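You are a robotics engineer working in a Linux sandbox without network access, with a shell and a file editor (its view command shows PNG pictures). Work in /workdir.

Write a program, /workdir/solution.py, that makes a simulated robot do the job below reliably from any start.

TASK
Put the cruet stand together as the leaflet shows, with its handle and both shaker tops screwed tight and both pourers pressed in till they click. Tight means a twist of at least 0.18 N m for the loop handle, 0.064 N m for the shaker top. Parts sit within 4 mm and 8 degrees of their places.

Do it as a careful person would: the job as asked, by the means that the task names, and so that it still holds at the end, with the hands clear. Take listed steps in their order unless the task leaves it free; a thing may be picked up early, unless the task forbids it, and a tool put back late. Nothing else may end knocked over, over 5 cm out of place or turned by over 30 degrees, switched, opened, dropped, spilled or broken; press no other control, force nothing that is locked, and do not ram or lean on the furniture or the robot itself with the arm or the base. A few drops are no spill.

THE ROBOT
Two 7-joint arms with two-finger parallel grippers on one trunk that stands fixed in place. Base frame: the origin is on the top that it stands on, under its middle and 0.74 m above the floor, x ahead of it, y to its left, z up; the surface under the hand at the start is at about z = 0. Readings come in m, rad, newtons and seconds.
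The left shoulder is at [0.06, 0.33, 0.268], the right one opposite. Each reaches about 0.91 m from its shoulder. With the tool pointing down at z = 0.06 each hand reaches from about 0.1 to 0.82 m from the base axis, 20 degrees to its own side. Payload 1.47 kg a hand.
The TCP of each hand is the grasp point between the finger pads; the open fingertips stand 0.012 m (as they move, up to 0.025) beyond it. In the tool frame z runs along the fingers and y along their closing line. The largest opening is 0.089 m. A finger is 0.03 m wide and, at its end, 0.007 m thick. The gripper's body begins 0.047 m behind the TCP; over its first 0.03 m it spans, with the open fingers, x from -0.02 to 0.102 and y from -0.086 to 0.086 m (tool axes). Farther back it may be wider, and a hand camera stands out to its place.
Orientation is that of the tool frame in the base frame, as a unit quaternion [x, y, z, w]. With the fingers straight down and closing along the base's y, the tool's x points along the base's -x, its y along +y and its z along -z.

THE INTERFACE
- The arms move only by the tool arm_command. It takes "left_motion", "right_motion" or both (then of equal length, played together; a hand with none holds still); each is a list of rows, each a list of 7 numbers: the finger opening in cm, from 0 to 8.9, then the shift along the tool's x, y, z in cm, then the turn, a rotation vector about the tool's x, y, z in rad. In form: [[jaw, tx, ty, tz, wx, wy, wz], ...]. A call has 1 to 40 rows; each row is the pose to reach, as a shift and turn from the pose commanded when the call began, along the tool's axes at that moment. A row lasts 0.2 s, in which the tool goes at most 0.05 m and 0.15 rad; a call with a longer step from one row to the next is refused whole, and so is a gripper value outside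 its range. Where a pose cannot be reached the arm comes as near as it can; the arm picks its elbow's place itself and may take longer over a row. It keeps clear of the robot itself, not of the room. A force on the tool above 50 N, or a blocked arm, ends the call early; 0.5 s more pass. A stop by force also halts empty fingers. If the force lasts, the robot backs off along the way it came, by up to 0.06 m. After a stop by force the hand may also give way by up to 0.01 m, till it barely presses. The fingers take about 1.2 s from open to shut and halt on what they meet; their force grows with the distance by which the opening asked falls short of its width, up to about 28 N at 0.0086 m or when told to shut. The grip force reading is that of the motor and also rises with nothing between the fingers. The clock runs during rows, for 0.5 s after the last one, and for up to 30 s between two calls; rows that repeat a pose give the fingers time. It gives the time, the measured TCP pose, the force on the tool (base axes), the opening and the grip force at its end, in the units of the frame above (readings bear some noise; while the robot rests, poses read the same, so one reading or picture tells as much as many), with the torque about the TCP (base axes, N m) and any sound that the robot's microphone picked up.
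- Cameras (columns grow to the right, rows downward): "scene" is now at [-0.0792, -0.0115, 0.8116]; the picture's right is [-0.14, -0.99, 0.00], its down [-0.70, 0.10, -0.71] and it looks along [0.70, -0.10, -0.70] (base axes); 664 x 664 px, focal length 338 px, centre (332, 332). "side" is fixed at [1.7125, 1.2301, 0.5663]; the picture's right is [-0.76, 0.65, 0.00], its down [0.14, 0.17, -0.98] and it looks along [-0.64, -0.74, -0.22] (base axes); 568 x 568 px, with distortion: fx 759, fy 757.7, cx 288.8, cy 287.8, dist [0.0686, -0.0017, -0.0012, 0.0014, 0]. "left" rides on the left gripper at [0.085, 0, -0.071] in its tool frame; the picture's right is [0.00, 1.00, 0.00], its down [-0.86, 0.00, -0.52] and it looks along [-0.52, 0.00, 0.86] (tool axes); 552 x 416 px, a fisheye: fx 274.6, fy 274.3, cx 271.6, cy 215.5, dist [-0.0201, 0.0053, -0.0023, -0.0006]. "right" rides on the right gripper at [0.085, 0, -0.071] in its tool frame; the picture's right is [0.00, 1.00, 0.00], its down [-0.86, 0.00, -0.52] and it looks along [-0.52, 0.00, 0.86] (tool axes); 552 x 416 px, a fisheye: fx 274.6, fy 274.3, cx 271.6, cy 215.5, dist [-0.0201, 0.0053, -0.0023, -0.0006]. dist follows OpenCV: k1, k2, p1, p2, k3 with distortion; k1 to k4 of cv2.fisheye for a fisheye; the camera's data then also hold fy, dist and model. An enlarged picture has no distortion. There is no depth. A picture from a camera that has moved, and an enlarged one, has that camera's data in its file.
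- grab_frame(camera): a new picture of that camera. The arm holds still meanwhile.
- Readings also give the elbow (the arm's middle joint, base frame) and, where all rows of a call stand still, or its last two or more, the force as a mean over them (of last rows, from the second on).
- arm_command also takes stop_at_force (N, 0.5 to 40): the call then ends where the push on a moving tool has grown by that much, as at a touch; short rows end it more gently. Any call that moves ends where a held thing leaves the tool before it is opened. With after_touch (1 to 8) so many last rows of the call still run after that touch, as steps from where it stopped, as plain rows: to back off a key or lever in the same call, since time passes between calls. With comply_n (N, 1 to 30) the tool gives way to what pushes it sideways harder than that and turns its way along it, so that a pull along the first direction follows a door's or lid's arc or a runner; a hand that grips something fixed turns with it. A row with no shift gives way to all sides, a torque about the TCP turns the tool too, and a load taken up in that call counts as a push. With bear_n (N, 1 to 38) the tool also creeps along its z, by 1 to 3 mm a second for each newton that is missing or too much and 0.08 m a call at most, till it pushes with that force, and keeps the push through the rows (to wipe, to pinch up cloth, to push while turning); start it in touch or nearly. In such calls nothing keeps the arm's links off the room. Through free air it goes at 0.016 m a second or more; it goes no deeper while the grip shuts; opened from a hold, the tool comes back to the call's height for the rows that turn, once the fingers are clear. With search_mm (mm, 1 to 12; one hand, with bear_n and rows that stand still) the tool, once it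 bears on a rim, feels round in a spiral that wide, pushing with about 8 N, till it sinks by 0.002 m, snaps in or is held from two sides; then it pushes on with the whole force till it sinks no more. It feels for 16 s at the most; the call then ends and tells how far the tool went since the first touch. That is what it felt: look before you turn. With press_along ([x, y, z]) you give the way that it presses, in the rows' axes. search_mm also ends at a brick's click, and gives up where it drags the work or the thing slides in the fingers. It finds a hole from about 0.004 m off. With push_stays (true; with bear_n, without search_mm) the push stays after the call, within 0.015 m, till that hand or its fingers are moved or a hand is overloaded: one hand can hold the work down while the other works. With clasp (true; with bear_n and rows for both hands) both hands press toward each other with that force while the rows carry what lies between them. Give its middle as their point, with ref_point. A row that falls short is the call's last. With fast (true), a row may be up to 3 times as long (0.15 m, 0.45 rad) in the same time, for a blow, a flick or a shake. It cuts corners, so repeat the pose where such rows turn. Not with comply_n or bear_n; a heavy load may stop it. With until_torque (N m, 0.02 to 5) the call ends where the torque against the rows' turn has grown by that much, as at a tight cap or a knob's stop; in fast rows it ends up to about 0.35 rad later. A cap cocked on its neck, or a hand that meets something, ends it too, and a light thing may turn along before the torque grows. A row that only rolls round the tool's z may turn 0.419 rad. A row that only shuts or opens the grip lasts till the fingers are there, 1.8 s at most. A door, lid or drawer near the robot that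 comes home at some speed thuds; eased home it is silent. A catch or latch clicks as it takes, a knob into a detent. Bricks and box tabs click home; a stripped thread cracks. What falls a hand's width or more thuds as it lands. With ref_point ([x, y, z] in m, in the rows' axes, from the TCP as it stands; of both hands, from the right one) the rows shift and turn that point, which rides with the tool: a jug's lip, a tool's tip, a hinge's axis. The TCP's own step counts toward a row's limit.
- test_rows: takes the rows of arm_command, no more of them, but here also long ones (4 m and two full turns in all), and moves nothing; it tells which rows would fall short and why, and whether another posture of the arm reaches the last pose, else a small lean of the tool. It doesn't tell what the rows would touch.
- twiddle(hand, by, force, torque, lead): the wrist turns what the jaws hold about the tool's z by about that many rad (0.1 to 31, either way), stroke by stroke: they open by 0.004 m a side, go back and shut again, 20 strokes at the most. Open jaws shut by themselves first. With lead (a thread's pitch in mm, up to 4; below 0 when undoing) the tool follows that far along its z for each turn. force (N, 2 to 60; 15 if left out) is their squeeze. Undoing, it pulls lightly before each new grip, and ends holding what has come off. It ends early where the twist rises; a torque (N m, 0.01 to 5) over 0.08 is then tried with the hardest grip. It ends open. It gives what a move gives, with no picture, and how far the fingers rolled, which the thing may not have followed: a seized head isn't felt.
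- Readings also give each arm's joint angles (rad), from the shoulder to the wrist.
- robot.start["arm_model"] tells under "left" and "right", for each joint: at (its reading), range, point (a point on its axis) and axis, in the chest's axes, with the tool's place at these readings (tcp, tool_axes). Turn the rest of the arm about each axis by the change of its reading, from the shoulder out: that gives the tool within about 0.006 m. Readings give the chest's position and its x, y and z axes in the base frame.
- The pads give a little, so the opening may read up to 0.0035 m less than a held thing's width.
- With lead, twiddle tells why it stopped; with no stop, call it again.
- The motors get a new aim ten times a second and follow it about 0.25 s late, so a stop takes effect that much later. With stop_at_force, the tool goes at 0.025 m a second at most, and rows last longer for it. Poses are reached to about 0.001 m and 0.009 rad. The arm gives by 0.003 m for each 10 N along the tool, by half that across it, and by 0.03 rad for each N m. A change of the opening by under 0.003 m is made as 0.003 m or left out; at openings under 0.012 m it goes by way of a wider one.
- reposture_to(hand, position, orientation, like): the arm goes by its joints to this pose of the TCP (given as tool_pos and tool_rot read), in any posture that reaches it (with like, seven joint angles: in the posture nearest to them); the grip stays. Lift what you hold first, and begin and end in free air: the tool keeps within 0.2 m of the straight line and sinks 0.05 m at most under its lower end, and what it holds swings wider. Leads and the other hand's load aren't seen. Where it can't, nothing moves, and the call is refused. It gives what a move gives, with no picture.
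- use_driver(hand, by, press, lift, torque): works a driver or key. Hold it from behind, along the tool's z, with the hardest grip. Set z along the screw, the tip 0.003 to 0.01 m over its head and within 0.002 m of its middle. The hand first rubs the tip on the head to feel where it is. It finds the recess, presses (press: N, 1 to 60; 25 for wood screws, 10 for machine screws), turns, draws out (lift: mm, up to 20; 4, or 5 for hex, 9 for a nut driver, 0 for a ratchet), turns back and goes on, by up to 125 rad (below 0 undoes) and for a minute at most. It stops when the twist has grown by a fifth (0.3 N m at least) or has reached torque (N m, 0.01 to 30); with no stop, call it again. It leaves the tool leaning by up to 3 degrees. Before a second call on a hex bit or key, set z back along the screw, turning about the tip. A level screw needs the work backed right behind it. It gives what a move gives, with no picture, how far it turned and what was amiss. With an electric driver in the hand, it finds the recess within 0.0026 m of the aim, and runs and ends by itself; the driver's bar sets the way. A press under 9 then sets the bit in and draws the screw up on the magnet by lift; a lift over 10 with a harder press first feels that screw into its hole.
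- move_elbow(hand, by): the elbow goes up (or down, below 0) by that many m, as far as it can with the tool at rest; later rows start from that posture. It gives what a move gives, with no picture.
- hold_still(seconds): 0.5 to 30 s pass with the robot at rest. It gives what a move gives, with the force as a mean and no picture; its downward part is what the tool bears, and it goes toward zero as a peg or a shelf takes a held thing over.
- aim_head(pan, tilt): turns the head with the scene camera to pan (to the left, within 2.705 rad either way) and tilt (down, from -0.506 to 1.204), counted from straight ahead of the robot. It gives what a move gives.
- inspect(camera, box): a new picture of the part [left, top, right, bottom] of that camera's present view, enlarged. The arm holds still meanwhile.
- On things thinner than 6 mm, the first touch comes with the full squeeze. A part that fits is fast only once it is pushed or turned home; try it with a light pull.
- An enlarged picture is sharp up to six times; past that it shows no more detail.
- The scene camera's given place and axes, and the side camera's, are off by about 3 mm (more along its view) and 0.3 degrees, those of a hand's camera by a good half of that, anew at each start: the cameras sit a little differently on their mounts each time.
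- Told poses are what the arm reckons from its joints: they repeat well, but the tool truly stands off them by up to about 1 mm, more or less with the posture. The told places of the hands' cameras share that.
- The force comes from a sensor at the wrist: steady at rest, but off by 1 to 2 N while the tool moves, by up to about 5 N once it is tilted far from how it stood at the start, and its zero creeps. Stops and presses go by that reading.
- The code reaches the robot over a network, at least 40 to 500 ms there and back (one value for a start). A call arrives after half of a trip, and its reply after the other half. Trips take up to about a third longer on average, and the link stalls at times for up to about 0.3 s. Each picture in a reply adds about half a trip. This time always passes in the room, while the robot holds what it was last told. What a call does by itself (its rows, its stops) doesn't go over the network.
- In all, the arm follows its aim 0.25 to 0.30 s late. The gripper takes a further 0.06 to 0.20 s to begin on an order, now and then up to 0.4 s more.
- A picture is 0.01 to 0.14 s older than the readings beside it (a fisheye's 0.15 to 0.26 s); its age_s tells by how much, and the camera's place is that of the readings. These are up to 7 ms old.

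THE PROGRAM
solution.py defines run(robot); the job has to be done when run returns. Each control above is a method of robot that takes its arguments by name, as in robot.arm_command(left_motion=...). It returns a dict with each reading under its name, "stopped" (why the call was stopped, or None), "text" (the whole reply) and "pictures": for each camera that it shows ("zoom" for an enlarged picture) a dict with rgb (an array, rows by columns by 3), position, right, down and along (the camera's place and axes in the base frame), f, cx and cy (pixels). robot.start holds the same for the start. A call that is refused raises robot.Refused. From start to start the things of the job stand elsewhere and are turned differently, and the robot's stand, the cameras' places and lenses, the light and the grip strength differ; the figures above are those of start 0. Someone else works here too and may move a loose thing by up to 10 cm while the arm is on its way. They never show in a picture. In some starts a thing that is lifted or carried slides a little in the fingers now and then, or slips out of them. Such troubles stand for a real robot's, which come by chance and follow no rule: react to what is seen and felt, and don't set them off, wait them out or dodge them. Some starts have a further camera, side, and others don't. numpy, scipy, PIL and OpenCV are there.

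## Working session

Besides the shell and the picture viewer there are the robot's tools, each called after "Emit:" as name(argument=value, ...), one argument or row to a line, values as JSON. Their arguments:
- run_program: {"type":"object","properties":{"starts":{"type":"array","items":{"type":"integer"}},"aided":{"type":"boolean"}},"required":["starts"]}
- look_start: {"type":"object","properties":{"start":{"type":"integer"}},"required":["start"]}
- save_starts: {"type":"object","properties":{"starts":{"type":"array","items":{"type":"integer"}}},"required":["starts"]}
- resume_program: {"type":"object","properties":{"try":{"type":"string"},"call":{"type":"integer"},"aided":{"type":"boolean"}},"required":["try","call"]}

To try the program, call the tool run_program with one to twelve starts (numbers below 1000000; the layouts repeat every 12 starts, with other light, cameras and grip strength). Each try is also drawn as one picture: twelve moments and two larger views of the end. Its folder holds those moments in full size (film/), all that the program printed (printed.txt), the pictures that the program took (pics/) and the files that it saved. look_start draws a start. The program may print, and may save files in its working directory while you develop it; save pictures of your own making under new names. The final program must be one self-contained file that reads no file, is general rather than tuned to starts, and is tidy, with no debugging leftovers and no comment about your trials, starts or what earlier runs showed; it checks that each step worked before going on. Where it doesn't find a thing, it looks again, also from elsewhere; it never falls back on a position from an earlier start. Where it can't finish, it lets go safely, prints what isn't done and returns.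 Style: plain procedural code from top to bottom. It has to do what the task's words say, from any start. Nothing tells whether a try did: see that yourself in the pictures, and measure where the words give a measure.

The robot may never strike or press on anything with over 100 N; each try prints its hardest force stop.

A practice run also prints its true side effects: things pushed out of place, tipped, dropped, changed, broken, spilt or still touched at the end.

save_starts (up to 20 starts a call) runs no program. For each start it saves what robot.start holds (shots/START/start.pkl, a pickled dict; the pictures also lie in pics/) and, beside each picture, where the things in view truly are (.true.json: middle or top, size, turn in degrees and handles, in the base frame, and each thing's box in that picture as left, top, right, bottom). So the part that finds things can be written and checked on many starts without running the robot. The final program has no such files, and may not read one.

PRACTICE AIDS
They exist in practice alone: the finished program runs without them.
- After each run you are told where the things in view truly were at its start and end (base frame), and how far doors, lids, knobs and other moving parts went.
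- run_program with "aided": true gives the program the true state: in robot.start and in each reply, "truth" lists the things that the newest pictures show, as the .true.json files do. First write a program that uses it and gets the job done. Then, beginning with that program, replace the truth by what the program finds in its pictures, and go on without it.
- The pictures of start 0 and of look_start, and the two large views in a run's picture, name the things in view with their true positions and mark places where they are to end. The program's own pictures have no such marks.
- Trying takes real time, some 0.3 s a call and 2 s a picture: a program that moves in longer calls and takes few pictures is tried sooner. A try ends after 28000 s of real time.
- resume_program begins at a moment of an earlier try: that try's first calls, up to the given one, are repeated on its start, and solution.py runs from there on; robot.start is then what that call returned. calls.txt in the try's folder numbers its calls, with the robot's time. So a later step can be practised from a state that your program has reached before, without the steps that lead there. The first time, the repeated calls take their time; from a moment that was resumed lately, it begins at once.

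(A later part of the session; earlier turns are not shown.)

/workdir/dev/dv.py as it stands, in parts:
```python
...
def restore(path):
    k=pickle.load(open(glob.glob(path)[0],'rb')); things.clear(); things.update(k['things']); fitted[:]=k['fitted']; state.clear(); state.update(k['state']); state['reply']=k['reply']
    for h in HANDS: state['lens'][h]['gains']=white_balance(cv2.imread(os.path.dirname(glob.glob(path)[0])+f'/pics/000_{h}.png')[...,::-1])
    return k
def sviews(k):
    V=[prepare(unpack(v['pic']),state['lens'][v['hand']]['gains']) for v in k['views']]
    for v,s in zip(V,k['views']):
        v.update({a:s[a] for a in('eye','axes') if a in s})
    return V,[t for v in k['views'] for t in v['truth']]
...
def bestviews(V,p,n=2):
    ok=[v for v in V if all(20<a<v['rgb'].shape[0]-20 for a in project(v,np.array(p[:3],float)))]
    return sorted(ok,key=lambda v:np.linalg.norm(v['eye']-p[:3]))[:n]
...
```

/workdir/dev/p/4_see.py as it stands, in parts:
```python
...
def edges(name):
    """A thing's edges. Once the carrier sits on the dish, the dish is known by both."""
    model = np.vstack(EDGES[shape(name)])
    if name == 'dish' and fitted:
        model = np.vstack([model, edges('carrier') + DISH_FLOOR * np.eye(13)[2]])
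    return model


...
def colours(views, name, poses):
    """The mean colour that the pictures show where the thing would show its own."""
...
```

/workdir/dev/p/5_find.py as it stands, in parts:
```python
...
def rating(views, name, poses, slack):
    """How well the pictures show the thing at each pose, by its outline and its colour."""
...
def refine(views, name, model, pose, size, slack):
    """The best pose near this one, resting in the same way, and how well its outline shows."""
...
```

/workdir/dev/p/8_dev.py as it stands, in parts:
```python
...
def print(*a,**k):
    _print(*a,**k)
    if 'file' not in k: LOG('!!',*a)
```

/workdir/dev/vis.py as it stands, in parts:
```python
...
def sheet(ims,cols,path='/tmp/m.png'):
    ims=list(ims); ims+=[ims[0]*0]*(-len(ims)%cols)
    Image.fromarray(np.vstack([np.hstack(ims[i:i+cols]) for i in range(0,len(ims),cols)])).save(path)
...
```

Emit:
run_program(
  starts=[36,37,39,40,44,46,50,57],
  aided=true,
)

```text
start 36: the program ran to its end; ended at 1020 s after 887 calls; force stops 0; side effects: none; picture: runs/044_start36/film.png
truly, at the start (base frame, m): cruet stand dish middle [0.567, -0.191, 0.044], turned -154.0 degrees; ring carrier middle [0.497, -0.463, 0.038], turned 78.0 degrees; oil cruet middle [0.66, -0.443, 0.059], turned 78.0 degrees; vinegar cruet middle [0.447, 0.105, 0.059], turned 90.0 degrees; salt shaker middle [0.547, 0.105, 0.035], turned 90.0 degrees; pepper shaker middle [0.642, -0.521, 0.035], turned 78.0 degrees; toothpick holder middle [0.637, 0.1, 0.038], turned 90.0 degrees; loop handle middle [0.568, -0.581, 0.052], turned 78.0 degrees; pourer middle [0.484, 0.172, 0.016], turned -130.0 degrees; pourer middle [0.447, 0.282, 0.016], turned -134.0 degrees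; shaker top middle [0.542, 0.334, 0.009], turned -163.0 degrees; shaker top middle [0.647, 0.332, 0.009], turned 12.0 degrees; cruet leaflet middle [0.222, -0.08, 0.133], turned 88.0 degrees; right cruet tray middle [0.547, 0.175, 0.008], turned 90.0 degrees; red staff t-shirt middle [0.513, 0.487, 0.044], its own corners (two of the hem, then the upper outer ends) [[0.521, 0.392, 0.005], [0.494, 0.497, 0.002], [0.642, 0.406, 0.012], [0.453, 0.417, 0.001]], the middle of its top edge [0.545, 0.597, 0.005], 12% lying open
truly, at the end (base frame, m): cruet stand dish middle [0.499, -0.08, 0.044], turned -170.0 degrees; ring carrier middle [0.378, -0.264, 0.03], turned 145.0 degrees; oil cruet middle [0.66, -0.443, 0.059], turned 78.0 degrees; vinegar cruet middle [0.447, 0.105, 0.059], turned 90.0 degrees; salt shaker middle [0.547, 0.105, 0.035], turned 90.0 degrees; pepper shaker middle [0.642, -0.521, 0.035], turned 78.0 degrees; toothpick holder middle [0.637, 0.1, 0.038], turned 90.0 degrees; loop handle middle [0.568, -0.581, 0.052], turned 78.0 degrees; pourer middle [0.484, 0.172, 0.016], turned -130.0 degrees; pourer middle [0.447, 0.282, 0.016], turned -134.0 degrees; shaker top middle [0.542, 0.334, 0.009], turned -163.0 degrees; shaker top middle [0.647, 0.332, 0.009], turned 12.0 degrees; red staff t-shirt middle [0.513, 0.487, 0.044], its own corners (two of the hem, then the upper outer ends) [[0.521, 0.392, 0.005], [0.494, 0.497, 0.002], [0.642, 0.406, 0.012], [0.453, 0.417, 0.001]], the middle of its top edge [0.545, 0.597, 0.005], 12% lying open; left cruet tray middle [0.546, -0.494, 0.01], turned 78.0 degrees
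Mishap: the carrier has slipped out of the fingers.
Mishap: the carrier is nowhere to be seen.
Mishap: the carrier is nowhere to be seen.
Mishap: the carrier is nowhere to be seen.
Mishap: the carrier is nowhere to be seen.
Mishap: the carrier is nowhere to be seen.
Mishap: the carrier is nowhere to be seen.
Mishap: the carrier is nowhere to be seen.
Not done: fitting the carrier; screwing on the handle; setting in the holder; setting in the pepper; setting in the salt; screwing on top 1; screwing on top 2; setting in the oil; setting in the vinegar; pressing in pourer 1; pressing in pourer 2.

start 37: the program ran to its end; ended at 1065 s after 640 calls; force stops 0; side effects: none; picture: runs/044_start37/film.png
truly, at the start (base frame, m): cruet stand dish middle [0.516, 0.138, 0.044], turned 177.0 degrees; ring carrier middle [0.425, -0.17, 0.038], turned 99.0 degrees; oil cruet middle [0.569, -0.092, 0.059], turned 99.0 degrees; vinegar cruet middle [0.411, 0.348, 0.059], turned 90.0 degrees; salt shaker middle [0.511, 0.349, 0.035], turned 90.0 degrees; pepper shaker middle [0.581, -0.171, 0.035], turned 99.0 degrees; toothpick holder middle [0.601, 0.344, 0.038], turned 90.0 degrees; loop handle middle [0.533, -0.254, 0.052], turned 99.0 degrees; pourer middle [0.417, 0.42, 0.016], turned 71.0 degrees; pourer middle [0.606, 0.579, 0.012], turned 175.0 degrees; shaker top middle [0.495, 0.446, 0.013], turned 137.0 degrees; shaker top middle [0.565, 0.394, 0.013], turned 75.0 degrees; right cruet tray middle [0.511, 0.419, 0.008], turned 90.0 degrees; red staff t-shirt middle [0.463, 0.737, 0.044], its own corners (two of the hem, then the upper outer ends) [[0.472, 0.642, 0.005], [0.444, 0.747, 0.002], [0.592, 0.656, 0.012], [0.403, 0.667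, 0.001]], the middle of its top edge [0.495, 0.848, 0.005], 12% lying open; cruet leaflet middle [0.169, 0.005, 0.133], turned 89.0 degrees; left cruet tray middle [0.482, -0.181, 0.01], turned 99.0 degrees
truly, at the end (base frame, m): cruet stand dish middle [0.492, 0.068, 0.044], turned 128.0 degrees; ring carrier middle [0.499, 0.073, 0.04], turned 128.0 degrees; oil cruet middle [0.492, 0.021, 0.061], turned 141.0 degrees; vinegar cruet middle [0.448, 0.077, 0.061], turned 80.0 degrees; salt shaker middle [0.543, 0.046, 0.037], turned -39.0 degrees; pepper shaker middle [0.485, 0.12, 0.037], turned -174.0 degrees; toothpick holder middle [0.533, 0.099, 0.04], turned 87.0 degrees; loop handle middle [0.492, 0.068, 0.122], turned -51.0 degrees; pourer middle [0.492, 0.021, 0.131], turned -99.0 degrees; pourer middle [0.448, 0.077, 0.131], turned -152.0 degrees; shaker top middle [0.543, 0.046, 0.065], turned -102.0 degrees; shaker top middle [0.485, 0.12, 0.065], turned -17.0 degrees; right cruet tray middle [0.512, 0.419, 0.008], turned 90.0 degrees; red staff t-shirt middle [0.463, 0.737, 0.044], its own corners (two of the hem, then the upper outer ends) [[0.472, 0.642, 0.005], [0.444, 0.747, 0.002], [0.592, 0.656, 0.012], [0.403, 0.667, 0.001]], the middle of its top edge [0.495, 0.848, 0.005], 12% lying open
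Mishap: the dish is not where it should be.
Mishap: the fingers did not get hold of the top 2.
The cruet stand is together.

start 39: the program ran to its end; ended at 1119 s after 543 calls; force stops 0; side effects: none; picture: runs/044_start39/film.png
truly, at the start (base frame, m): cruet stand dish middle [0.522, -0.132, 0.044], turned 4.0 degrees; ring carrier middle [0.448, -0.5, 0.038], turned 91.0 degrees; oil cruet middle [0.602, -0.443, 0.059], turned 91.0 degrees; vinegar cruet middle [0.447, 0.105, 0.059], turned 90.0 degrees; salt shaker middle [0.547, 0.105, 0.035], turned 90.0 degrees; pepper shaker middle [0.603, -0.523, 0.035], turned 91.0 degrees; toothpick holder middle [0.637, 0.1, 0.038], turned 90.0 degrees; loop handle middle [0.543, -0.598, 0.052], turned 91.0 degrees; pourer middle [0.543, 0.19, 0.016], turned -87.0 degrees; pourer middle [0.451, 0.175, 0.016], turned 150.0 degrees; shaker top middle [0.599, 0.204, 0.013], turned -80.0 degrees; shaker top middle [0.484, 0.338, 0.009], turned -84.0 degrees; cruet leaflet middle [0.227, -0.126, 0.133], turned 88.0 degrees; right cruet tray middle [0.547, 0.175, 0.008], turned 90.0 degrees; red staff t-shirt middle [0.512, 0.487, 0.044], its own corners (two of the hem, then the upper outer ends) [[0.521, 0.393, 0.005], [0.493, 0.497, 0.002], [0.642, 0.406, 0.012], [0.453, 0.417, 0.001]], the middle of its top edge [0.545, 0.598, 0.005], 12% lying open
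truly, at the end (base frame, m): cruet stand dish middle [0.5, -0.074, 0.044], turned 49.0 degrees; ring carrier middle [0.494, -0.068, 0.04], turned -131.0 degrees; oil cruet middle [0.546, -0.066, 0.061], turned 110.0 degrees; vinegar cruet middle [0.5, -0.121, 0.061], turned 50.0 degrees; salt shaker middle [0.512, -0.021, 0.037], turned 131.0 degrees; pepper shaker middle [0.448, -0.092, 0.037], turned -37.0 degrees; toothpick holder middle [0.462, -0.04, 0.04], turned 170.0 degrees; loop handle middle [0.5, -0.074, 0.122], turned -129.0 degrees; pourer middle [0.546, -0.066, 0.131], turned 58.0 degrees; pourer middle [0.5, -0.121, 0.131], turned -137.0 degrees; shaker top middle [0.448, -0.092, 0.065], turned -157.0 degrees; shaker top middle [0.512, -0.021, 0.065], turned 56.0 degrees; red staff t-shirt middle [0.512, 0.487, 0.044], its own corners (two of the hem, then the upper outer ends) [[0.521, 0.393, 0.005], [0.493, 0.497, 0.002], [0.642, 0.406, 0.012], [0.453, 0.417, 0.001]], the middle of its top edge [0.545, 0.598, 0.005], 12% lying open; left cruet tray middle [0.502, -0.519, 0.01], turned 91.0 degrees
The cruet stand is together.

start 40: the program ran to its end; ended at 1108 s after 583 calls; force stops 0; side effects: none; picture: runs/044_start40/film.png
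truly, at the start (base frame, m): cruet stand dish middle [0.627, -0.084, 0.044], turned -78.0 degrees; ring carrier middle [0.467, -0.416, 0.038], turned 93.0 degrees; oil cruet middle [0.619, -0.353, 0.059], turned 93.0 degrees; vinegar cruet middle [0.447, 0.105, 0.059], turned 90.0 degrees; salt shaker middle [0.547, 0.105, 0.035], turned 90.0 degrees; pepper shaker middle [0.623, -0.433, 0.035], turned 93.0 degrees; toothpick holder middle [0.637, 0.1, 0.038], turned 90.0 degrees; loop handle middle [0.566, -0.511, 0.052], turned 93.0 degrees; pourer middle [0.485, 0.283, 0.016], turned -39.0 degrees; pourer middle [0.657, 0.176, 0.016], turned 58.0 degrees; shaker top middle [0.591, 0.345, 0.009], turned -152.0 degrees; shaker top middle [0.556, 0.157, 0.013], turned -49.0 degrees; right cruet tray middle [0.547, 0.175, 0.008], turned 90.0 degrees; cruet leaflet middle [0.219, -0.264, 0.133], turned 91.0 degrees; red staff t-shirt middle [0.512, 0.487, 0.044], its own corners (two of the hem, then the upper outer ends) [[0.521, 0.393, 0.005], [0.493, 0.497, 0.002], [0.642, 0.406, 0.012], [0.453, 0.417, 0.001]], the middle of its top edge [0.545, 0.598, 0.005], 12% lying open
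truly, at the end (base frame, m): cruet stand dish middle [0.502, -0.08, 0.044], turned -41.0 degrees; ring carrier middle [0.496, -0.074, 0.04], turned -131.0 degrees; oil cruet middle [0.549, -0.071, 0.061], turned 101.0 degrees; vinegar cruet middle [0.502, -0.126, 0.061], turned 60.0 degrees; salt shaker middle [0.512, -0.028, 0.037], turned 65.0 degrees; pepper shaker middle [0.45, -0.098, 0.037], turned -82.0 degrees; toothpick holder middle [0.463, -0.046, 0.04], turned 160.0 degrees; loop handle middle [0.502, -0.08, 0.122], turned -128.0 degrees; pourer middle [0.502, -0.126, 0.131], turned -97.0 degrees; pourer middle [0.549, -0.071, 0.131], turned 39.0 degrees; shaker top middle [0.512, -0.028, 0.065], turned -57.0 degrees; shaker top middle [0.45, -0.098, 0.065], turned -43.0 degrees; red staff t-shirt middle [0.512, 0.487, 0.044], its own corners (two of the hem, then the upper outer ends) [[0.521, 0.393, 0.005], [0.493, 0.497, 0.002], [0.642, 0.406, 0.012], [0.453, 0.417, 0.001]], the middle of its top edge [0.545, 0.598, 0.005], 12% lying open; left cruet tray middle [0.522, -0.433, 0.01], turned 93.0 degrees; cruet leaflet middle [0.219, -0.264, 0.133], turned 91.0 degrees
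The cruet stand is together.

start 44: the program ran to its end; ended at 1266 s after 751 calls; force stops 0; side effects: none; picture: runs/044_start44/film.png
truly, at the start (base frame, m): cruet stand dish middle [0.613, -0.135, 0.044], turned 176.0 degrees; ring carrier middle [0.492, -0.409, 0.038], turned 91.0 degrees; oil cruet middle [0.646, -0.353, 0.059], turned 91.0 degrees; vinegar cruet middle [0.447, 0.105, 0.059], turned 90.0 degrees; salt shaker middle [0.547, 0.105, 0.035], turned 90.0 degrees; pepper shaker middle [0.647, -0.433, 0.035], turned 91.0 degrees; toothpick holder middle [0.637, 0.1, 0.038], turned 90.0 degrees; loop handle middle [0.587, -0.508, 0.052], turned 91.0 degrees; pourer middle [0.629, 0.316, 0.015], turned 66.0 degrees; pourer middle [0.481, 0.153, 0.016], turned 159.0 degrees; shaker top middle [0.584, 0.162, 0.013], turned 5.0 degrees; shaker top middle [0.553, 0.342, 0.009], turned 46.0 degrees; cruet leaflet middle [0.223, -0.028, 0.133], turned 100.0 degrees; right cruet tray middle [0.547, 0.175, 0.008], turned 90.0 degrees; red staff t-shirt middle [0.513, 0.487, 0.044], its own corners (two of the hem, then the upper outer ends) [[0.521, 0.392, 0.005], [0.494, 0.497, 0.002], [0.642, 0.406, 0.012], [0.453, 0.417, 0.001]], the middle of its top edge [0.545, 0.597, 0.005], 12% lying open
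truly, at the end (base frame, m): cruet stand dish middle [0.506, -0.083, 0.044], turned -118.0 degrees; ring carrier middle [0.499, -0.08, 0.04], turned -118.0 degrees; oil cruet middle [0.55, -0.067, 0.061], turned 114.0 degrees; vinegar cruet middle [0.515, -0.13, 0.061], turned 57.0 degrees; salt shaker middle [0.506, -0.031, 0.037], turned 83.0 degrees; pepper shaker middle [0.46, -0.114, 0.037], turned -104.0 degrees; toothpick holder middle [0.462, -0.06, 0.04], turned 175.0 degrees; loop handle middle [0.506, -0.083, 0.122], turned -112.0 degrees; pourer middle [0.55, -0.067, 0.131], turned 38.0 degrees; pourer middle [0.515, -0.13, 0.131], turned -120.0 degrees; shaker top middle [0.46, -0.114, 0.065], turned -72.0 degrees; shaker top middle [0.506, -0.031, 0.065], turned 152.0 degrees; red staff t-shirt middle [0.513, 0.487, 0.044], its own corners (two of the hem, then the upper outer ends) [[0.521, 0.392, 0.005], [0.494, 0.497, 0.002], [0.642, 0.406, 0.012], [0.453, 0.417, 0.001]], the middle of its top edge [0.545, 0.597, 0.005], 12% lying open; left cruet tray middle [0.547, -0.429, 0.01], turned 91.0 degrees
Mishap: the carrier has slipped out of the fingers.
Mishap: the vinegar has slipped out of the fingers.
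Mishap: the stand did not turn freely.
The cruet stand is together.

start 46: the program ran to its end; ended at 1204 s after 573 calls; force stops 0; side effects: none; picture: runs/044_start46/film.png
truly, at the start (base frame, m): cruet stand dish middle [0.637, -0.096, 0.044], turned 179.0 degrees; ring carrier middle [0.498, -0.452, 0.038], turned 80.0 degrees; oil cruet middle [0.659, -0.424, 0.059], turned 80.0 degrees; vinegar cruet middle [0.456, 0.109, 0.059], turned 87.0 degrees; salt shaker middle [0.556, 0.104, 0.035], turned 87.0 degrees; pepper shaker middle [0.646, -0.503, 0.035], turned 80.0 degrees; toothpick holder middle [0.646, 0.095, 0.038], turned 87.0 degrees; loop handle middle [0.574, -0.566, 0.052], turned 80.0 degrees; pourer middle [0.459, 0.224, 0.016], turned -68.0 degrees; pourer middle [0.51, 0.162, 0.016], turned 151.0 degrees; shaker top middle [0.583, 0.154, 0.013], turned 40.0 degrees; shaker top middle [0.664, 0.19, 0.013], turned 177.0 degrees; cruet leaflet middle [0.232, -0.117, 0.133], turned 92.0 degrees; right cruet tray middle [0.56, 0.174, 0.008], turned 87.0 degrees
truly, at the end (base frame, m): cruet stand dish middle [0.503, -0.07, 0.044], turned -131.0 degrees; ring carrier middle [0.496, -0.065, 0.04], turned -130.0 degrees; oil cruet middle [0.55, -0.063, 0.061], turned 101.0 degrees; vinegar cruet middle [0.503, -0.118, 0.061], turned 58.0 degrees; salt shaker middle [0.514, -0.019, 0.037], turned 66.0 degrees; pepper shaker middle [0.452, -0.09, 0.037], turned -51.0 degrees; toothpick holder middle [0.464, -0.037, 0.04], turned -63.0 degrees; loop handle middle [0.503, -0.07, 0.122], turned -129.0 degrees; pourer middle [0.503, -0.118, 0.131], turned -119.0 degrees; pourer middle [0.55, -0.063, 0.131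], turned 40.0 degrees; shaker top middle [0.514, -0.019, 0.065], turned 179.0 degrees; shaker top middle [0.452, -0.09, 0.065], turned 86.0 degrees; red staff t-shirt middle [0.513, 0.487, 0.044], its own corners (two of the hem, then the upper outer ends) [[0.521, 0.392, 0.005], [0.494, 0.497, 0.002], [0.642, 0.406, 0.012], [0.453, 0.417, 0.001]], the middle of its top edge [0.545, 0.597, 0.005], 12% lying open; left cruet tray middle [0.548, -0.481, 0.01], turned 80.0 degrees
The cruet stand is together.

start 50: the program ran to its end; ended at 1280 s after 602 calls; force stops 0; side effects: none; picture: runs/044_start50/film.png
truly, at the start (base frame, m): cruet stand dish middle [0.638, -0.126, 0.044], turned -172.0 degrees; ring carrier middle [0.466, -0.446, 0.038], turned 86.0 degrees; oil cruet middle [0.624, -0.401, 0.059], turned 86.0 degrees; vinegar cruet middle [0.447, 0.105, 0.059], turned 90.0 degrees; salt shaker middle [0.547, 0.105, 0.035], turned 90.0 degrees; pepper shaker middle [0.619, -0.481, 0.035], turned 86.0 degrees; toothpick holder middle [0.637, 0.1, 0.038], turned 90.0 degrees; loop handle middle [0.554, -0.552, 0.052], turned 86.0 degrees; pourer middle [0.598, 0.222, 0.016], turned -60.0 degrees; pourer middle [0.594, 0.294, 0.017], turned -76.0 degrees; shaker top middle [0.491, 0.182, 0.013], turned -74.0 degrees; shaker top middle [0.505, 0.341, 0.009], turned 60.0 degrees; cruet leaflet middle [0.223, -0.061, 0.133], turned 90.0 degrees; red staff t-shirt middle [0.513, 0.487, 0.044], its own corners (two of the hem, then the upper outer ends) [[0.521, 0.392, 0.005], [0.494, 0.497, 0.002], [0.642, 0.406, 0.012], [0.453, 0.417, 0.001]], the middle of its top edge [0.545, 0.597, 0.005], 12% lying open; right cruet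 tray middle [0.547, 0.175, 0.008], turned 90.0 degrees
truly, at the end (base frame, m): cruet stand dish middle [0.5, -0.07, 0.044], turned -132.0 degrees; ring carrier middle [0.494, -0.064, 0.04], turned -132.0 degrees; oil cruet middle [0.547, -0.064, 0.061], turned 103.0 degrees; vinegar cruet middle [0.498, -0.117, 0.061], turned 49.0 degrees; salt shaker middle [0.513, -0.017, 0.037], turned 71.0 degrees; pepper shaker middle [0.448, -0.088, 0.037], turned -60.0 degrees; toothpick holder middle [0.462, -0.036, 0.04], turned 168.0 degrees; loop handle middle [0.5, -0.07, 0.122], turned -125.0 degrees; pourer middle [0.498, -0.117, 0.131], turned -99.0 degrees; pourer middle [0.547, -0.064, 0.131], turned 52.0 degrees; shaker top middle [0.448, -0.088, 0.065], turned -50.0 degrees; shaker top middle [0.513, -0.017, 0.065], turned 152.0 degrees; red staff t-shirt middle [0.513, 0.487, 0.044], its own corners (two of the hem, then the upper outer ends) [[0.521, 0.392, 0.005], [0.494, 0.497, 0.002], [0.642, 0.406, 0.012], [0.453, 0.417, 0.001]], the middle of its top edge [0.545, 0.597, 0.005], 12% lying open; left cruet tray middle [0.519, -0.469, 0.01], turned 86.0 degrees
The cruet stand is together.

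start 57: the program ran to its end; ended at 1108 s after 602 calls; force stops 0; side effects: none; picture: runs/044_start57/film.png
truly, at the start (base frame, m): cruet stand dish middle [0.589, -0.125, 0.044], turned -151.0 degrees; ring carrier middle [0.476, -0.408, 0.038], turned 87.0 degrees; oil cruet middle [0.633, -0.362, 0.059], turned 87.0 degrees; vinegar cruet middle [0.463, 0.099, 0.059], turned 90.0 degrees; salt shaker middle [0.563, 0.099, 0.035], turned 90.0 degrees; pepper shaker middle [0.629, -0.442, 0.035], turned 87.0 degrees; toothpick holder middle [0.653, 0.093, 0.038], turned 90.0 degrees; loop handle middle [0.565, -0.513, 0.052], turned 87.0 degrees; pourer middle [0.527, 0.221, 0.016], turned -136.0 degrees; pourer middle [0.449, 0.318, 0.014], turned 109.0 degrees; shaker top middle [0.624, 0.272, 0.013], turned 17.0 degrees; shaker top middle [0.58, 0.18, 0.013], turned 35.0 degrees; cruet leaflet middle [0.231, -0.037, 0.133], turned 98.0 degrees; right cruet tray middle [0.563, 0.169, 0.008], turned 90.0 degrees; left cruet tray middle [0.529, -0.431, 0.01], turned 87.0 degrees
truly, at the end (base frame, m): cruet stand dish middle [0.504, -0.08, 0.044], turned -132.0 degrees; ring carrier middle [0.498, -0.074, 0.04], turned -132.0 degrees; oil cruet middle [0.552, -0.074, 0.061], turned 97.0 degrees; vinegar cruet middle [0.502, -0.128, 0.061], turned 49.0 degrees; salt shaker middle [0.517, -0.028, 0.037], turned 91.0 degrees; pepper shaker middle [0.453, -0.098, 0.037], turned -115.0 degrees; toothpick holder middle [0.467, -0.046, 0.04], turned 147.0 degrees; loop handle middle [0.504, -0.08, 0.122], turned -129.0 degrees; pourer middle [0.552, -0.074, 0.131], turned 62.0 degrees; pourer middle [0.502, -0.128, 0.131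], turned -96.0 degrees; shaker top middle [0.517, -0.028, 0.065], turned -61.0 degrees; shaker top middle [0.453, -0.098, 0.065], turned 55.0 degrees; red staff t-shirt middle [0.513, 0.487, 0.044], its own corners (two of the hem, then the upper outer ends) [[0.521, 0.392, 0.005], [0.494, 0.497, 0.002], [0.642, 0.406, 0.012], [0.453, 0.417, 0.001]], the middle of its top edge [0.545, 0.597, 0.005], 12% lying open; left cruet tray middle [0.529, -0.431, 0.01], turned 87.0 degrees
The cruet stand is together.
```

```bash
cd /workdir; grep -n -m1 -B12 -A12 '^!!' runs/044_start36/log.txt | cut -c1-220; ls runs/044_start36 | tr '\n' ' ' | cut -c1-400; grep 'search carrier' runs/044_start36/log.txt | head -5
cat > /tmp/u.py <<'E'
exec(open('/workdir/dev/dv.py').read())
f=sorted(glob.glob('runs/044_start36/s0*.pkl'))[1]; k=restore(f); V,T=sviews(k)
t=[t for t in T if 'carrier' in t['name']][0]; print(f,t)
p=np.array([*np.array(t['centre'])*1000]); B=bestviews(V,p,3)
sheet([cv2.resize(v['rgb'],(450,450)) for v in B],3)
E
python3 /tmp/u.py
```

```text
97-   LOOK k013 dish [498.9, -79.4, 0.0, 190.0, 0.0] rate 0.44 moved 0.8 ERR [-0.1, 0.6, 0.0] true yaw -170 tilt 0
98-   CAL [84.9, 0.3, -68.7]
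99-== STEP fit_carrier () a014 after call 83
100-   GRASP right [489.7, -461.6, 72.0, -192.4, 0.0] gap 40.0 opening 40
101-#84 154 travel<grasp r [489.1, -461.6, 132.0, 167.7, 0.0] F[0.0, 0.3, 0.4] T-0.01 w39.6 [-0.07, 0.06, -0.23, 2.26, 0.02, 0.82, -0.1]
102-   LOOK k015 carrier [489.6, -461.6, 4.0, 77.6, 0.0] rate 0.66 moved 0.1 ERR [0.9, -0.3, 0.0] true yaw 78 tilt 0
103-#86 155 grasp<fit_carrier r [489.0, -461.3, 126.8, 167.8, 0.0] F[0.1, 0.0, 0.7] T-0.01 w39.6 [-0.07, 0.07, -0.22, 2.27, 0.02, 0.8, -0.1]
104-   LOOK k016 carrier [489.4, -461.7, 4.0, 77.6, 0.0] rate 0.67 moved 0.2 ERR [0.8, -0.5, 0.0] true yaw 78 tilt 0
105-#88 156 grasp<fit_carrier r [489.2, -461.3, 107.0, 167.3, -0.1] F[0.3, 0.4, 0.5] T0.0 w39.6 [-0.08, 0.11, -0.22, 2.29, 0.04, 0.75, -0.1]
106-#89 158 grasp<fit_carrier r [488.9, -462.0, 72.3, 167.3, -0.1] F[0.4, 0.1, 0.7] T-0.01 w39.6 [-0.08, 0.19, -0.22, 2.31, 0.07, 0.65, -0.13]
107-#90 160 set_jaws<grasp r [488.9, -462.0, 72.2, 167.6, -0.1] F[0.3, 0.1, 0.9] T-0.03 w18.0 [-0.08, 0.19, -0.22, 2.31, 0.07, 0.65, -0.13]
108-#91 166 travel<deliver r [499.3, -83.5, 179.1, -81.8, -0.2] F[0.1, 0.4, 0.5] T-0.01 w0.0 [0.28, 0.17, 0.25, 1.99, -0.05, 0.99, -1.16] stopped in row 23 (right hand): the held thing left the tool
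109:!! Mishap: the carrier has slipped out of the fingers.
110-#92 167 set_jaws<let_go r [499.3, -83.5, 179.2, -81.8, -0.2] F[0.3, 0.0, 0.6] T-0.02 w40.0 [0.28, 0.17, 0.25, 1.99, -0.05, 1.0, -1.16]
111-#93 171 let_go<attempt r [499.1, -83.8, 239.4, -81.9, -0.2] F[0.1, -0.1, 0.5] T-0.02 w40.0 [0.27, 0.11, 0.25, 1.88, -0.03, 1.16, -1.18]
112-#94 174 travel<park r [470.1, -480.1, 340.8, 180.0, 14.9] F[0.3, 0.4, 0.8] T-0.03 w40.0 [-0.24, -0.34, -0.13, 2.13, 0.05, 1.1, -0.39]
113-#95 176 set_elbow<travel l [469.6, 480.1, 339.7, 179.9, 15.2] F[0.2, -0.2, 0.4] T0.03 w88.7 [0.08, -0.38, -0.41, 2.14, -0.07, 1.1, -0.29]
114-#96 177 set_elbow<travel l [470.2, 480.0, 339.8, 179.9, 14.9] F[0.6, -0.4, 0.2] T0.03 w88.7 [-0.34, -0.34, -0.05, 2.13, 0.09, 1.1, -0.42]
115-#97 180 travel<survey l [470.1, 99.3, 339.5, -180.0, 14.9] F[0.4, -0.4, 0.2] T0.04 w88.7 [0.03, -0.24, 0.49, 2.01, -0.02, 1.12, 0.52]
116-#102 182 set_elbow<travel l [470.3, 99.9, 339.7, -180.0, 14.9] F[0.4, -0.3, 0.7] T0.03 w88.7 [0.03, -0.24, 0.48, 2.01, -0.02, 1.12, 0.52]
117-#103 183 set_elbow<travel l [469.9, 99.7, 340.0, -180.0, 15.1] F[0.3, -0.5, 1.0] T0.03 w88.7 [0.53, -0.21, 0.04, 2.01, -0.15, 1.13, 0.62]
118-#104 185 travel<survey l [469.2, 290.8, 340.0, -180.0, 14.9] F[0.3, -0.4, 0.5] T0.04 w88.7 [0.38, -0.45, -0.22, 2.22, -0.16, 1.11, 0.22]
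119-#109 189 travel<survey l [469.7, 480.2, 339.7, -179.6, 15.1] F[0.0, -0.4, 0.6] T0.04 w88.7 [0.26, -0.41, -0.55, 2.13, -0.16, 1.11, -0.22]
120-#114 193 travel<survey r [470.0, -99.8, 339.9, -180.0, 15.1] F[0.2, 0.0, 0.9] T-0.02 w40.0 [0.12, -0.23, 0.41, 2.02, -0.04, 1.11, 0.54]
121-#119 194 set_elbow<travel r [469.9, -99.8, 339.9, -180.0, 15.1] F[0.5, 0.3, 1.0] T-0.03 w40.0 [0.12, -0.23, 0.41, 2.02, -0.04, 1.11, 0.54]
a001.pkl a006.pkl a010.pkl a014.pkl calls.txt film film.png k003.pkl k004.pkl k005.pkl k007.pkl k008.pkl k009.pkl k011.pkl k012.pkl k013.pkl k015.pkl k016.pkl log.txt pics printed.txt s002.pkl s017.pkl s018.pkl s019.pkl s020.pkl s021.pkl s022.pkl s023.pkl s024.pkl s025.pkl s026.pkl s027.pkl s028.pkl s029.pkl s030.pkl s031.pkl s032.pkl s033.pkl s034.pkl s035.pkl s036.pkl s037.pkl solution.py 
      search carrier 0.88
      search carrier 0.23
      search carrier 0.16
      search carrier 0.26
      search carrier 0.23
runs/044_start36/s017.pkl {'name': 'ring carrier', 'centre': [0.378, -0.264, 0.03], 'size': [0.133, 0.124, 0.068], 'yaw': 145.0, 'tilt': 150, 'foot_top_z': [-0.03, 0.09]}
```

View /tmp/m.png

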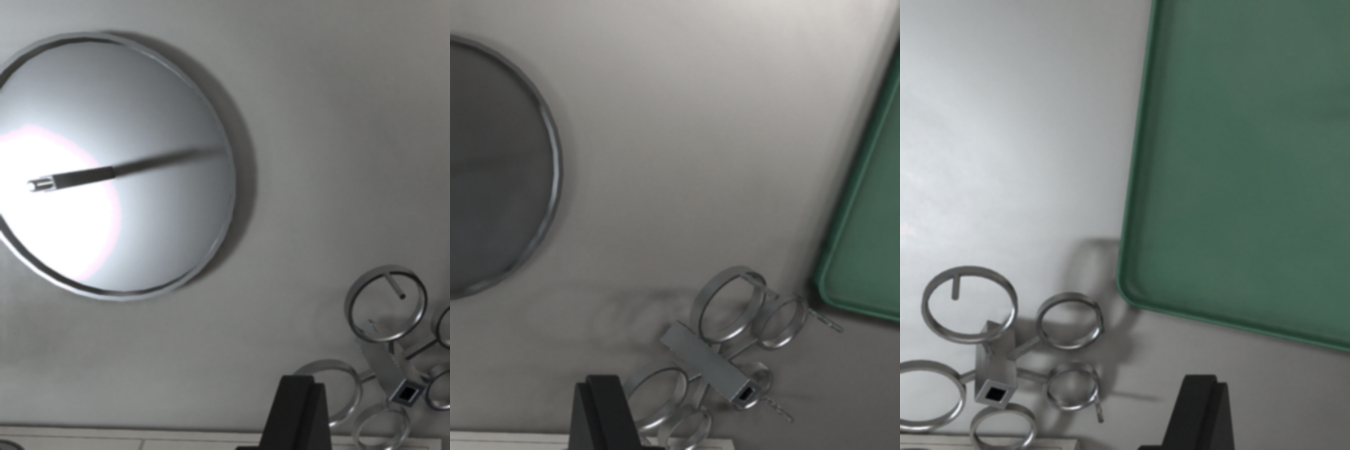

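```bash
cd /workdir; for f in runs/0[2-4]*/log.txt; do grep -H -B1 -A1 'left the tool' $f | sed -e 's/F\[.*w\([0-9.]*\)/w\1/' -e 's/\[[-0-9., ]*\] stopped/ stopped/' -e 's/runs.//; s/.log.txt//' | cut -c1-130; done; grep -m3 'SURVEY' -A8 runs/044_start44/log.txt | grep -E 'carrier|vinegar'
```

```text
032_start0-#532 930 grasp<lay_out l [430.0, 260.1, 41.5, -135.3, 0.0] w 7 (left hand): TOUCH
032_start0:#533 932 set_jaws<grasp l [430.0, 260.1, 41.4, -135.3, 0.0] w 2 (left hand): the held thing left the tool
032_start0-!! Mishap: the fingers did not get hold of the pourer 1.
034_start1-#557 1184 set_jaws<grasp l [607.8, 578.4, 39.3, 175.5, -0.1] w22.4
034_start1:#558 1187 travel<put_down l [595.8, 499.9, 74.5, 142.7, 0.2] w 6 (left hand): the held thing left the tool
034_start1-!! Mishap: the pourer 2 has slipped out of the fingers.
--
034_start1-#642 1342 push<fit_pourer l [499.2, 21.5, 153.6, 90.2, 0.9] w11.6
034_start1:#643 1344 fit_pourer<attempt l [498.3, 22.1, 163.7, 90.2, 1.2] w 2 (left hand): the held thing left the tool
034_start1-#644 1345 fit_pourer<attempt l [498.8, 21.7, 210.1, 90.3, -0.1] w11.6
034_start11-#485 1038 set_jaws<grasp l [395.9, 255.0, 126.2, 169.9, 0.1] w20.4
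034_start11:#486 1040 travel<deliver l [379.9, 197.6, 157.8, 151.5, -0.1] w 4 (left hand): the held thing left the tool
034_start11-!! Mishap: the vinegar has slipped out of the fingers.
--
034_start11-#644 1339 push<fit_pourer l [533.5, 40.6, 153.2, -169.7, 1.3] w10.7
034_start11:#645 1341 fit_pourer<attempt l [532.7, 41.0, 163.1, -169.7, 1.4] w 2 (left hand): the held thing left the tool
034_start11-#646 1342 fit_pourer<attempt l [531.8, 41.9, 209.9, -170.0, -0.1] w11.5
037_start27-#531 967 push<fit_pourer l [483.4, -126.1, 153.9, 90.0, 1.5] w11.2 [0.76, 0.56, 0.08, 1.5, -0.05, 1.05, -0.72]
037_start27:#532 968 fit_pourer<attempt l [482.7, -124.8, 163.6, 90.0, 1.3] w 3 (left hand): the held thing left the tool
037_start27-#533 970 fit_pourer<attempt l [483.3, -124.5, 210.4, 90.0, 0.0] w12.5 [0.75, 0.54, 0.09, 1.35, -0.05, 1.25, -0.72]
037_start28-#528 953 set_jaws<grasp l [481.7, 282.7, 43.1, 148.3, -0.0] w22.0 [0.4, 0.2, -0.28, 2.42, 0.1, 0.53, -0.52]
037_start28:#529 957 travel<put_down l [510.4, 175.0, 72.7, -143.6, -0.1] w 11 (left hand): the held thing left the tool
037_start28-!! Mishap: the pourer 1 has slipped out of the fingers.
--
037_start28-#624 1098 push<fit_pourer l [482.5, -114.9, 153.3, 90.0, 1.5] w11.2 [0.62, 0.54, 0.25, 1.55, -0.14, 1.04, -0.68]
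037_start28:#625 1099 fit_pourer<attempt l [481.3, -115.0, 162.8, 90.2, 1.5] w 3 (left hand): the held thing left the tool
037_start28-#626 1100 fit_pourer<attempt l [481.9, -113.7, 210.4, 90.2, 0.1] w12.3 [0.62, 0.52, 0.26, 1.41, -0.13, 1.23, -0.68]
037_start32-#48 78 set_jaws<grasp r [611.5, -135.5, 74.8, -179.9, -0.0] w8.5 [0.1, 0.58, 0.28, 1.73, -0.2, 0.87, 0.46]
037_start32:#49 80 travel<place_dish r [537.9, -98.8, 99.3, -173.0, -0.1] w 5 (right hand): the held thing left the tool
037_start32-!! Mishap: the dish has slipped out of the fingers.
037_start34-#206 426 set_jaws<grasp r [645.9, -502.4, 68.2, 120.1, -19.9] w31.5 [-0.22, 0.91, -0.25, 1.14, 0.41, 1.41, 0.52]
037_start34:#207 428 travel<deliver r [582.3, -444.0, 123.4, 158.8, -19.9] w 7 (right hand): the held thing left the tool
037_start34-!! Mishap: the pepper has slipped out of the fingers.
038_start30-!! Mishap: the fingers did not get hold of the pourer 1.
038_start30:#93 132 let_go<attempt l [460.0, 500.7, 61.5, 48.2, -0.2] w 5 (left hand): the held thing left the tool
038_start30-#94 134 set_elbow<travel l [459.9, 500.2, 260.1, 48.2, -0.2] w19.5 [-0.07, -0.14, -0.31, 2.1, -0.05, 1.18, -2.66]
040_start41-#259 473 set_jaws<grasp r [608.9, -519.5, 67.9, 99.8, -20.3] w32.0 [-0.25, 0.73, -0.26, 1.48, 0.49, 1.22, 0.71]
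040_start41:#260 475 travel<deliver r [518.0, -424.5, 92.9, 99.8, -20.3] w 7 (right hand): the held thing left the tool
040_start41-!! Mishap: the pepper has slipped out of the fingers.
040_start45-#235 450 set_jaws<grasp l [563.2, 97.5, 68.2, 159.9, -19.8] w31.9 [0.2, 0.77, 0.3, 1.4, -0.17, 1.35, 0.18]
040_start45:#236 452 travel<deliver l [597.8, 29.3, 102.4, -165.5, -19.9] w 6 (left hand): the held thing left the tool
040_start45-!! Mishap: the salt has slipped out of the fingers.
040_start47-#546 1060 push<fit_pourer l [457.2, 15.2, 154.0, 179.9, 1.4] w10.4 [0.64, 0.18, 0.03, 2.04, -0.01, 0.88, 0.68]
040_start47:#547 1061 fit_pourer<attempt l [457.6, 15.1, 164.7, 179.8, 1.3] w 2 (left hand): the held thing left the tool
040_start47-#548 1062 fit_pourer<attempt l [455.8, 14.9, 210.1, 179.9, 0.1] w11.9 [0.64, 0.14, 0.04, 1.93, -0.01, 1.08, 0.68]
044_start36-#90 160 set_jaws<grasp r [488.9, -462.0, 72.2, 167.6, -0.1] w18.0 [-0.08, 0.19, -0.22, 2.31, 0.07, 0.65, -0.13]
044_start36:#91 166 travel<deliver r [499.3, -83.5, 179.1, -81.8, -0.2] w 23 (right hand): the held thing left the tool
044_start36-!! Mishap: the carrier has slipped out of the fingers.
044_start37-#635 1056 push<fit_pourer l [491.4, 22.6, 153.5, 70.1, 0.6] w10.6 [0.55, 0.25, 0.08, 1.96, -0.02, 0.9, -1.28]
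044_start37:#636 1056 fit_pourer<attempt l [490.7, 23.1, 164.3, 69.9, 0.7] w 2 (left hand): the held thing left the tool
044_start37-#637 1058 fit_pourer<attempt l [491.6, 23.3, 209.9, 70.0, 0.2] w12.2 [0.53, 0.21, 0.09, 1.83, -0.02, 1.1, -1.29]
044_start40-#532 1012 push<fit_pourer l [485.0, -123.0, 154.7, 100.0, 0.9] w10.4 [0.87, 0.56, -0.07, 1.48, 0.04, 1.08, -0.61]
044_start40:#533 1014 fit_pourer<attempt l [483.8, -122.8, 165.0, 100.0, 0.4] w 2 (left hand): the held thing left the tool
044_start40-#534 1015 fit_pourer<attempt l [484.6, -122.1, 209.8, 100.0, 0.0] w12.0 [0.86, 0.54, -0.06, 1.36, 0.03, 1.24, -0.6]
044_start44-#87 156 set_jaws<grasp r [484.0, -409.6, 72.2, -179.5, -0.0] w18.0 [0.12, 0.14, -0.3, 2.38, 0.07, 0.63, -0.25]
044_start44:#88 159 travel<deliver r [494.4, -229.6, 104.9, -173.3, -0.1] w 9 (right hand): the held thing left the tool
044_start44-!! Mishap: the carrier has slipped out of the fingers.
--
044_start44-#543 976 set_jaws<grasp l [448.2, 105.3, 127.5, 150.0, -0.1] w20.9 [0.12, 0.08, 0.41, 2.27, -0.04, 0.8, 0.03]
044_start44:#544 978 travel<deliver l [402.7, 26.0, 160.0, 127.5, 0.1] w 6 (left hand): the held thing left the tool
044_start44-!! Mishap: the vinegar has slipped out of the fingers.
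       carrier [481.9, -409.1, 4.0, 90.4, 0.0] ERR [-1.6, 0.1, 0.0] true yaw 91 tilt 0
       vinegar [446.0, 105.8, 4.0, 0.0, 0.0] ERR [-1.0, 0.8, 0.0] true yaw 90 tilt 0
       carrier [493.1, -281.2, 0.0, 86.3, 0.0] ERR [0.7, 0.3, 0.0] true yaw 87 tilt 2
       vinegar [447.0, 105.0, 4.0, 0.0, 0.0] ERR [0.0, 0.0, 0.0] true yaw 90 tilt 0
       carrier [503.1, -82.6, 6.0, -131.7, 0.0] ERR [-1.3, 0.1, 0.0] true yaw -132 tilt 0
       vinegar [429.8, 77.2, 4.0, 0.0, 0.0] ERR [0.8, 0.2, 0.0] true yaw 83 tilt 0
```

```bash
cd /workdir; sed -n 86,96p runs/044_start36/calls.txt | cut -c1-300; grep -n -B14 -A3 'did not turn freely' runs/044_start44/log.txt | cut -c1-200;  grep -B7 -A1 'did not get hold' runs/044_start37/log.txt | cut -c1-200
```

```text
86 155.0 s arm_command
87 155.1 s inspect
88 156.3 s arm_command
89 158.5 s arm_command
90 160.3 s arm_command
91 165.7 s arm_command
92 167.3 s arm_command
93 170.7 s arm_command
94 174.5 s arm_command
95 175.6 s arm_command
96 176.9 s reposture_to
651-#599 1046 set_elbow<travel l [502.2, -129.6, 260.6, 110.0, 0.1] F[0.4, 0.3, 0.4] T0.01 w39.6 [0.81, 0.61, -0.0, 1.1, 0.0, 1.43, -0.42]
652-#600 1051 travel<grasp l [503.7, -81.8, 210.1, -126.5, 0.0] F[0.4, 0.4, 0.0] T0.01 w39.6 [1.03, 0.5, -0.37, 1.45, 0.19, 1.23, 1.57]
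653-   LOOK k094 dish [503.4, -82.0, 0.0, -132.4, 0.0] rate 0.64 moved 0.4 ERR [0.4, 0.0, 0.0] true yaw -132 tilt 0
654-#602 1052 grasp<turn_stand l [503.9, -81.8, 204.6, -126.6, 0.1] F[0.3, 0.4, 0.0] T0.01 w39.6 [1.03, 0.51, -0.37, 1.46, 0.19, 1.22, 1.57]
655-   LOOK k095 dish [503.1, -81.9, 0.0, -132.4, 0.0] rate 0.63 moved 0.3 ERR [0.1, 0.1, 0.0] true yaw -132 tilt 0
656-#604 1054 grasp<turn_stand l [503.3, -81.9, 185.0, -126.1, 0.0] F[0.4, 0.1, -0.1] T0.0 w39.6 [1.03, 0.52, -0.37, 1.5, 0.2, 1.16, 1.57]
657-#605 1056 grasp<turn_stand l [503.1, -81.8, 150.0, -126.1, 0.0] F[0.6, 0.0, 0.2] T0.0 w39.6 [1.03, 0.55, -0.36, 1.55, 0.21, 1.08, 1.56]
658-#606 1058 set_jaws<grasp l [503.4, -82.0, 150.1, -126.0, 0.1] F[1.8, -0.8, 0.1] T0.1 w7.9 [1.03, 0.55, -0.36, 1.55, 0.21, 1.08, 1.56]
659-#607 1059 turn_stand<present l [504.2, -82.8, 161.7, -126.1, -0.1] F[-3.3, 2.8, -2.0] T0.0 w10.8 [1.03, 0.54, -0.36, 1.54, 0.2, 1.09, 1.57]
660-#608 1061 turn_stand<present l [505.7, -82.1, 161.1, -134.3, -0.2] F[-0.9, -0.8, -3.2] T-0.18 w7.7 [1.0, 0.53, -0.33, 1.54, 0.19, 1.09, 1.43] stopped in row 4 (left hand): TORQUE
661-#609 1063 turn_stand<present l [505.7, -82.1, 161.0, -133.9, -0.2] F[0.0, -2.4, -1.3] T0.0 w7.7 [1.0, 0.54, -0.33, 1.54, 0.19, 1.09, 1.44] stopped in row 8 (left hand): TOUCH
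662-#610 1064 set_jaws<release l [505.4, -81.0, 160.4, -133.8, -0.2] F[0.3, 0.3, 0.2] T0.02 w40.1 [1.0, 0.54, -0.33, 1.52, 0.19, 1.11, 1.44]
663-#611 1066 release<turn_stand l [505.4, -79.8, 220.9, -133.8, 0.2] F[0.4, 0.3, 0.1] T0.0 w40.1 [0.99, 0.5, -0.33, 1.41, 0.16, 1.27, 1.46]
664-   LOOK k096 dish [506.0, -82.5, 0.0, -138.5, 0.0] rate 0.64 moved 2.9 ERR [0.0, -0.5, 0.0] true yaw -138 tilt 0
665:!! Mishap: the stand did not turn freely.
666-#613 1068 set_elbow<travel l [505.6, -80.9, 260.3, -133.8, -0.2] F[0.5, 0.3, -0.1] T0.01 w40.1 [0.98, 0.49, -0.33, 1.31, 0.16, 1.37, 1.46]
667-#614 1069 set_elbow<travel l [505.2, -81.0, 260.2, -133.8, -0.2] F[0.4, 0.3, 0.1] T0.01 w40.1 [0.74, 0.47, 0.01, 1.31, -0.0, 1.36, 1.55]
668-#615 1072 travel<survey l [469.6, 99.9, 340.0, -179.9, 15.2] F[0.9, 0.1, -0.9] T0.0 w40.1 [0.61, -0.21, -0.03, 2.01, -0.17, 1.12, 0.64]
   LOOK k064 top 2 [564.8, 392.6, 0.0, 0.0, 0.0] rate 0.41 moved 1.0 ERR [-0.2, -1.4, -4.0] true yaw 75 tilt 0
   LOOK k065 top 2 [565.1, 393.4, 18.0, 0.0, 180.0] rate 0.49 moved 1.1 ERR [0.1, -0.6, -4.0] true yaw 75 tilt 0
#367 632 grasp<insert l [564.5, 392.6, 84.8, -120.0, 30.1] F[-0.9, 0.4, -0.2] T-0.06 w43.7 [0.32, 0.26, -0.35, 2.28, -0.84, 0.49, 1.77]
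   LOOK k066 top 2 [564.8, 392.4, 0.0, 0.0, 0.0] rate 0.42 moved 0.2 ERR [-0.2, -1.6, -4.0] true yaw 75 tilt 0
   LOOK k067 top 2 [565.1, 393.1, 18.0, 0.0, 180.0] rate 0.49 moved 0.6 ERR [0.1, -0.9, -4.0] true yaw 75 tilt 0
#369 633 grasp<insert l [564.7, 392.2, 65.2, -120.0, 30.1] F[-1.1, 0.7, -0.3] T-0.08 w43.7 [0.32, 0.31, -0.36, 2.27, -0.88, 0.44, 1.82]
#370 635 grasp<insert l [564.2, 392.5, 31.9, -120.0, 30.1] F[-1.4, 0.4, 0.6] T-0.06 w43.7 [0.36, 0.41, -0.42, 2.26, -0.92, 0.36, 1.89] stopped in row 7 (left hand): TOUCH
!! Mishap: the fingers did not get hold of the top 2.
#371 638 let_go<attempt l [564.1, 392.1, 91.5, -120.0, 30.1] F[-1.0, 0.5, -0.3] T-0.08 w43.7 [0.35, 0.24, -0.38, 2.28, -0.82, 0.5, 1.75]
```

```bash
cd /workdir; grep -E 'tray|socket' runs/044_start37/log.txt | head -24; for s in 36 39 40 44 46 50 57; do echo $s $(grep -E -m4 'tray' runs/044_start$s/log.txt); done
```

```text
      search tray 1 0.88
      search tray 2 0.67
      search socket 1 0.89
      search socket 2 0.87
       tray 1 [482.5, -180.5, 0.0, 9.2, 0.0] 
       tray 2 [344.5, -661.2, 0.0, 90.1, 0.0] 
       socket 1 [489.5, 493.5, 0.0, 0.0, 0.0] 
       socket 2 [409.2, 493.2, 0.0, 0.0, 0.0] 
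       tray 1 [483.5, -178.8, 0.0, 8.6, 0.0] 
       tray 2 [345.0, -660.8, 0.0, 90.1, 0.0] 
       socket 1 [489.2, 493.2, 0.0, 0.0, 0.0] 
       socket 2 [409.5, 493.0, 0.0, 0.0, 0.0] 
      search socket 3 0.56
       tray 1 [480.5, -178.0, 0.0, 8.6, 0.0] 
       tray 2 [344.0, -662.2, 0.0, 90.0, 0.0] 
       socket 1 [490.0, 494.5, 0.0, 0.0, 0.0] 
       socket 2 [409.8, 494.2, 0.0, 0.0, 0.0] 
       socket 3 [533.2, -254.5, 4.0, 0.0, 0.0] 
36 search tray 1 0.92 search tray 2 0.83 tray 1 [544.8, -494.0, 0.0, 167.7, 0.0] tray 2 [544.8, 172.8, 0.0, 179.9, 0.0]
39 search tray 1 0.95 search tray 2 0.92 tray 1 [503.5, -516.5, 0.0, 180.8, 0.0] tray 2 [547.8, 178.0, 0.0, 180.2, 0.0]
40 search tray 1 0.74 search tray 2 0.69 tray 1 [522.2, -433.2, 0.0, 182.9, 0.0] tray 2 [541.0, 172.0, 0.0, 0.0, 0.0]
44 search tray 1 0.81 search tray 2 0.68 tray 1 [543.2, 174.2, 0.0, 179.9, 0.0] tray 2 [541.8, -428.0, 0.0, 180.8, 0.0]
46 search tray 1 0.92 search tray 2 0.90 tray 1 [547.8, -480.5, 0.0, 170.4, 0.0] tray 2 [559.0, 172.0, 0.0, -2.7, 0.0]
50 search tray 1 0.84 search tray 2 0.70 tray 1 [519.2, -470.0, 0.0, 176.3, 0.0] tray 2 [543.2, 175.8, 0.0, 179.9, 0.0]
57 search tray 1 0.84 search tray 2 0.83 tray 1 [562.0, 169.0, 0.0, 179.6, 0.0] tray 2 [527.5, -431.8, 0.0, -3.3, 0.0]
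```

```bash
cd /workdir; cat > /tmp/u.py <<'E'
exec(open('/workdir/dev/dv.py').read())
k=restore('runs/044_start37/s002.pkl'); V,T=sviews(k)
for p in ([511,419,0,0,0],[344.5,-661.2,0,90.1,0],[482.5,-180.5,0,9.2,0]):
    p,r=refine(V,'tray 2',edges('tray 2'),np.array(p,float),6,3); print(p,r,rating(V,'tray 2',p[None],3),colours(V,'tray 2',p[None]))
k=restore('runs/044_start40/s002.pkl'); V,T=sviews(k)
for p in ([541,172,0,0,0],[344.5,-661.2,0,90.1,0]):
    p,r=refine(V,'tray 2',edges('tray 2'),np.array(p,float),6,3); print(p,r,rating(V,'tray 2',p[None],3),colours(V,'tray 2',p[None]))
E
python3 /tmp/u.py
```

```text
[508.75 419.     0.     0.     0.  ] 0.663902789478052 [0.66] [[-0.27 -0.03  4.65]]
[ 344.5 -661.2    0.    90.1    0. ] 0.7761738176663616 [0.67] [[0.03 0.07 4.38]]
[ 482.5 -180.5    0.     9.2    0. ] 0.880827090502124 [0.88] [[-0.29  0.14  4.48]]
[541. 172.   0.   0.   0.] 0.6948992458369075 [0.69] [[-0.3   0.18  4.49]]
[ 365.5  -637.95    0.     88.      0.  ] 0.12840604402481517 [0.13] [[-0.13  0.13  4.48]]
```

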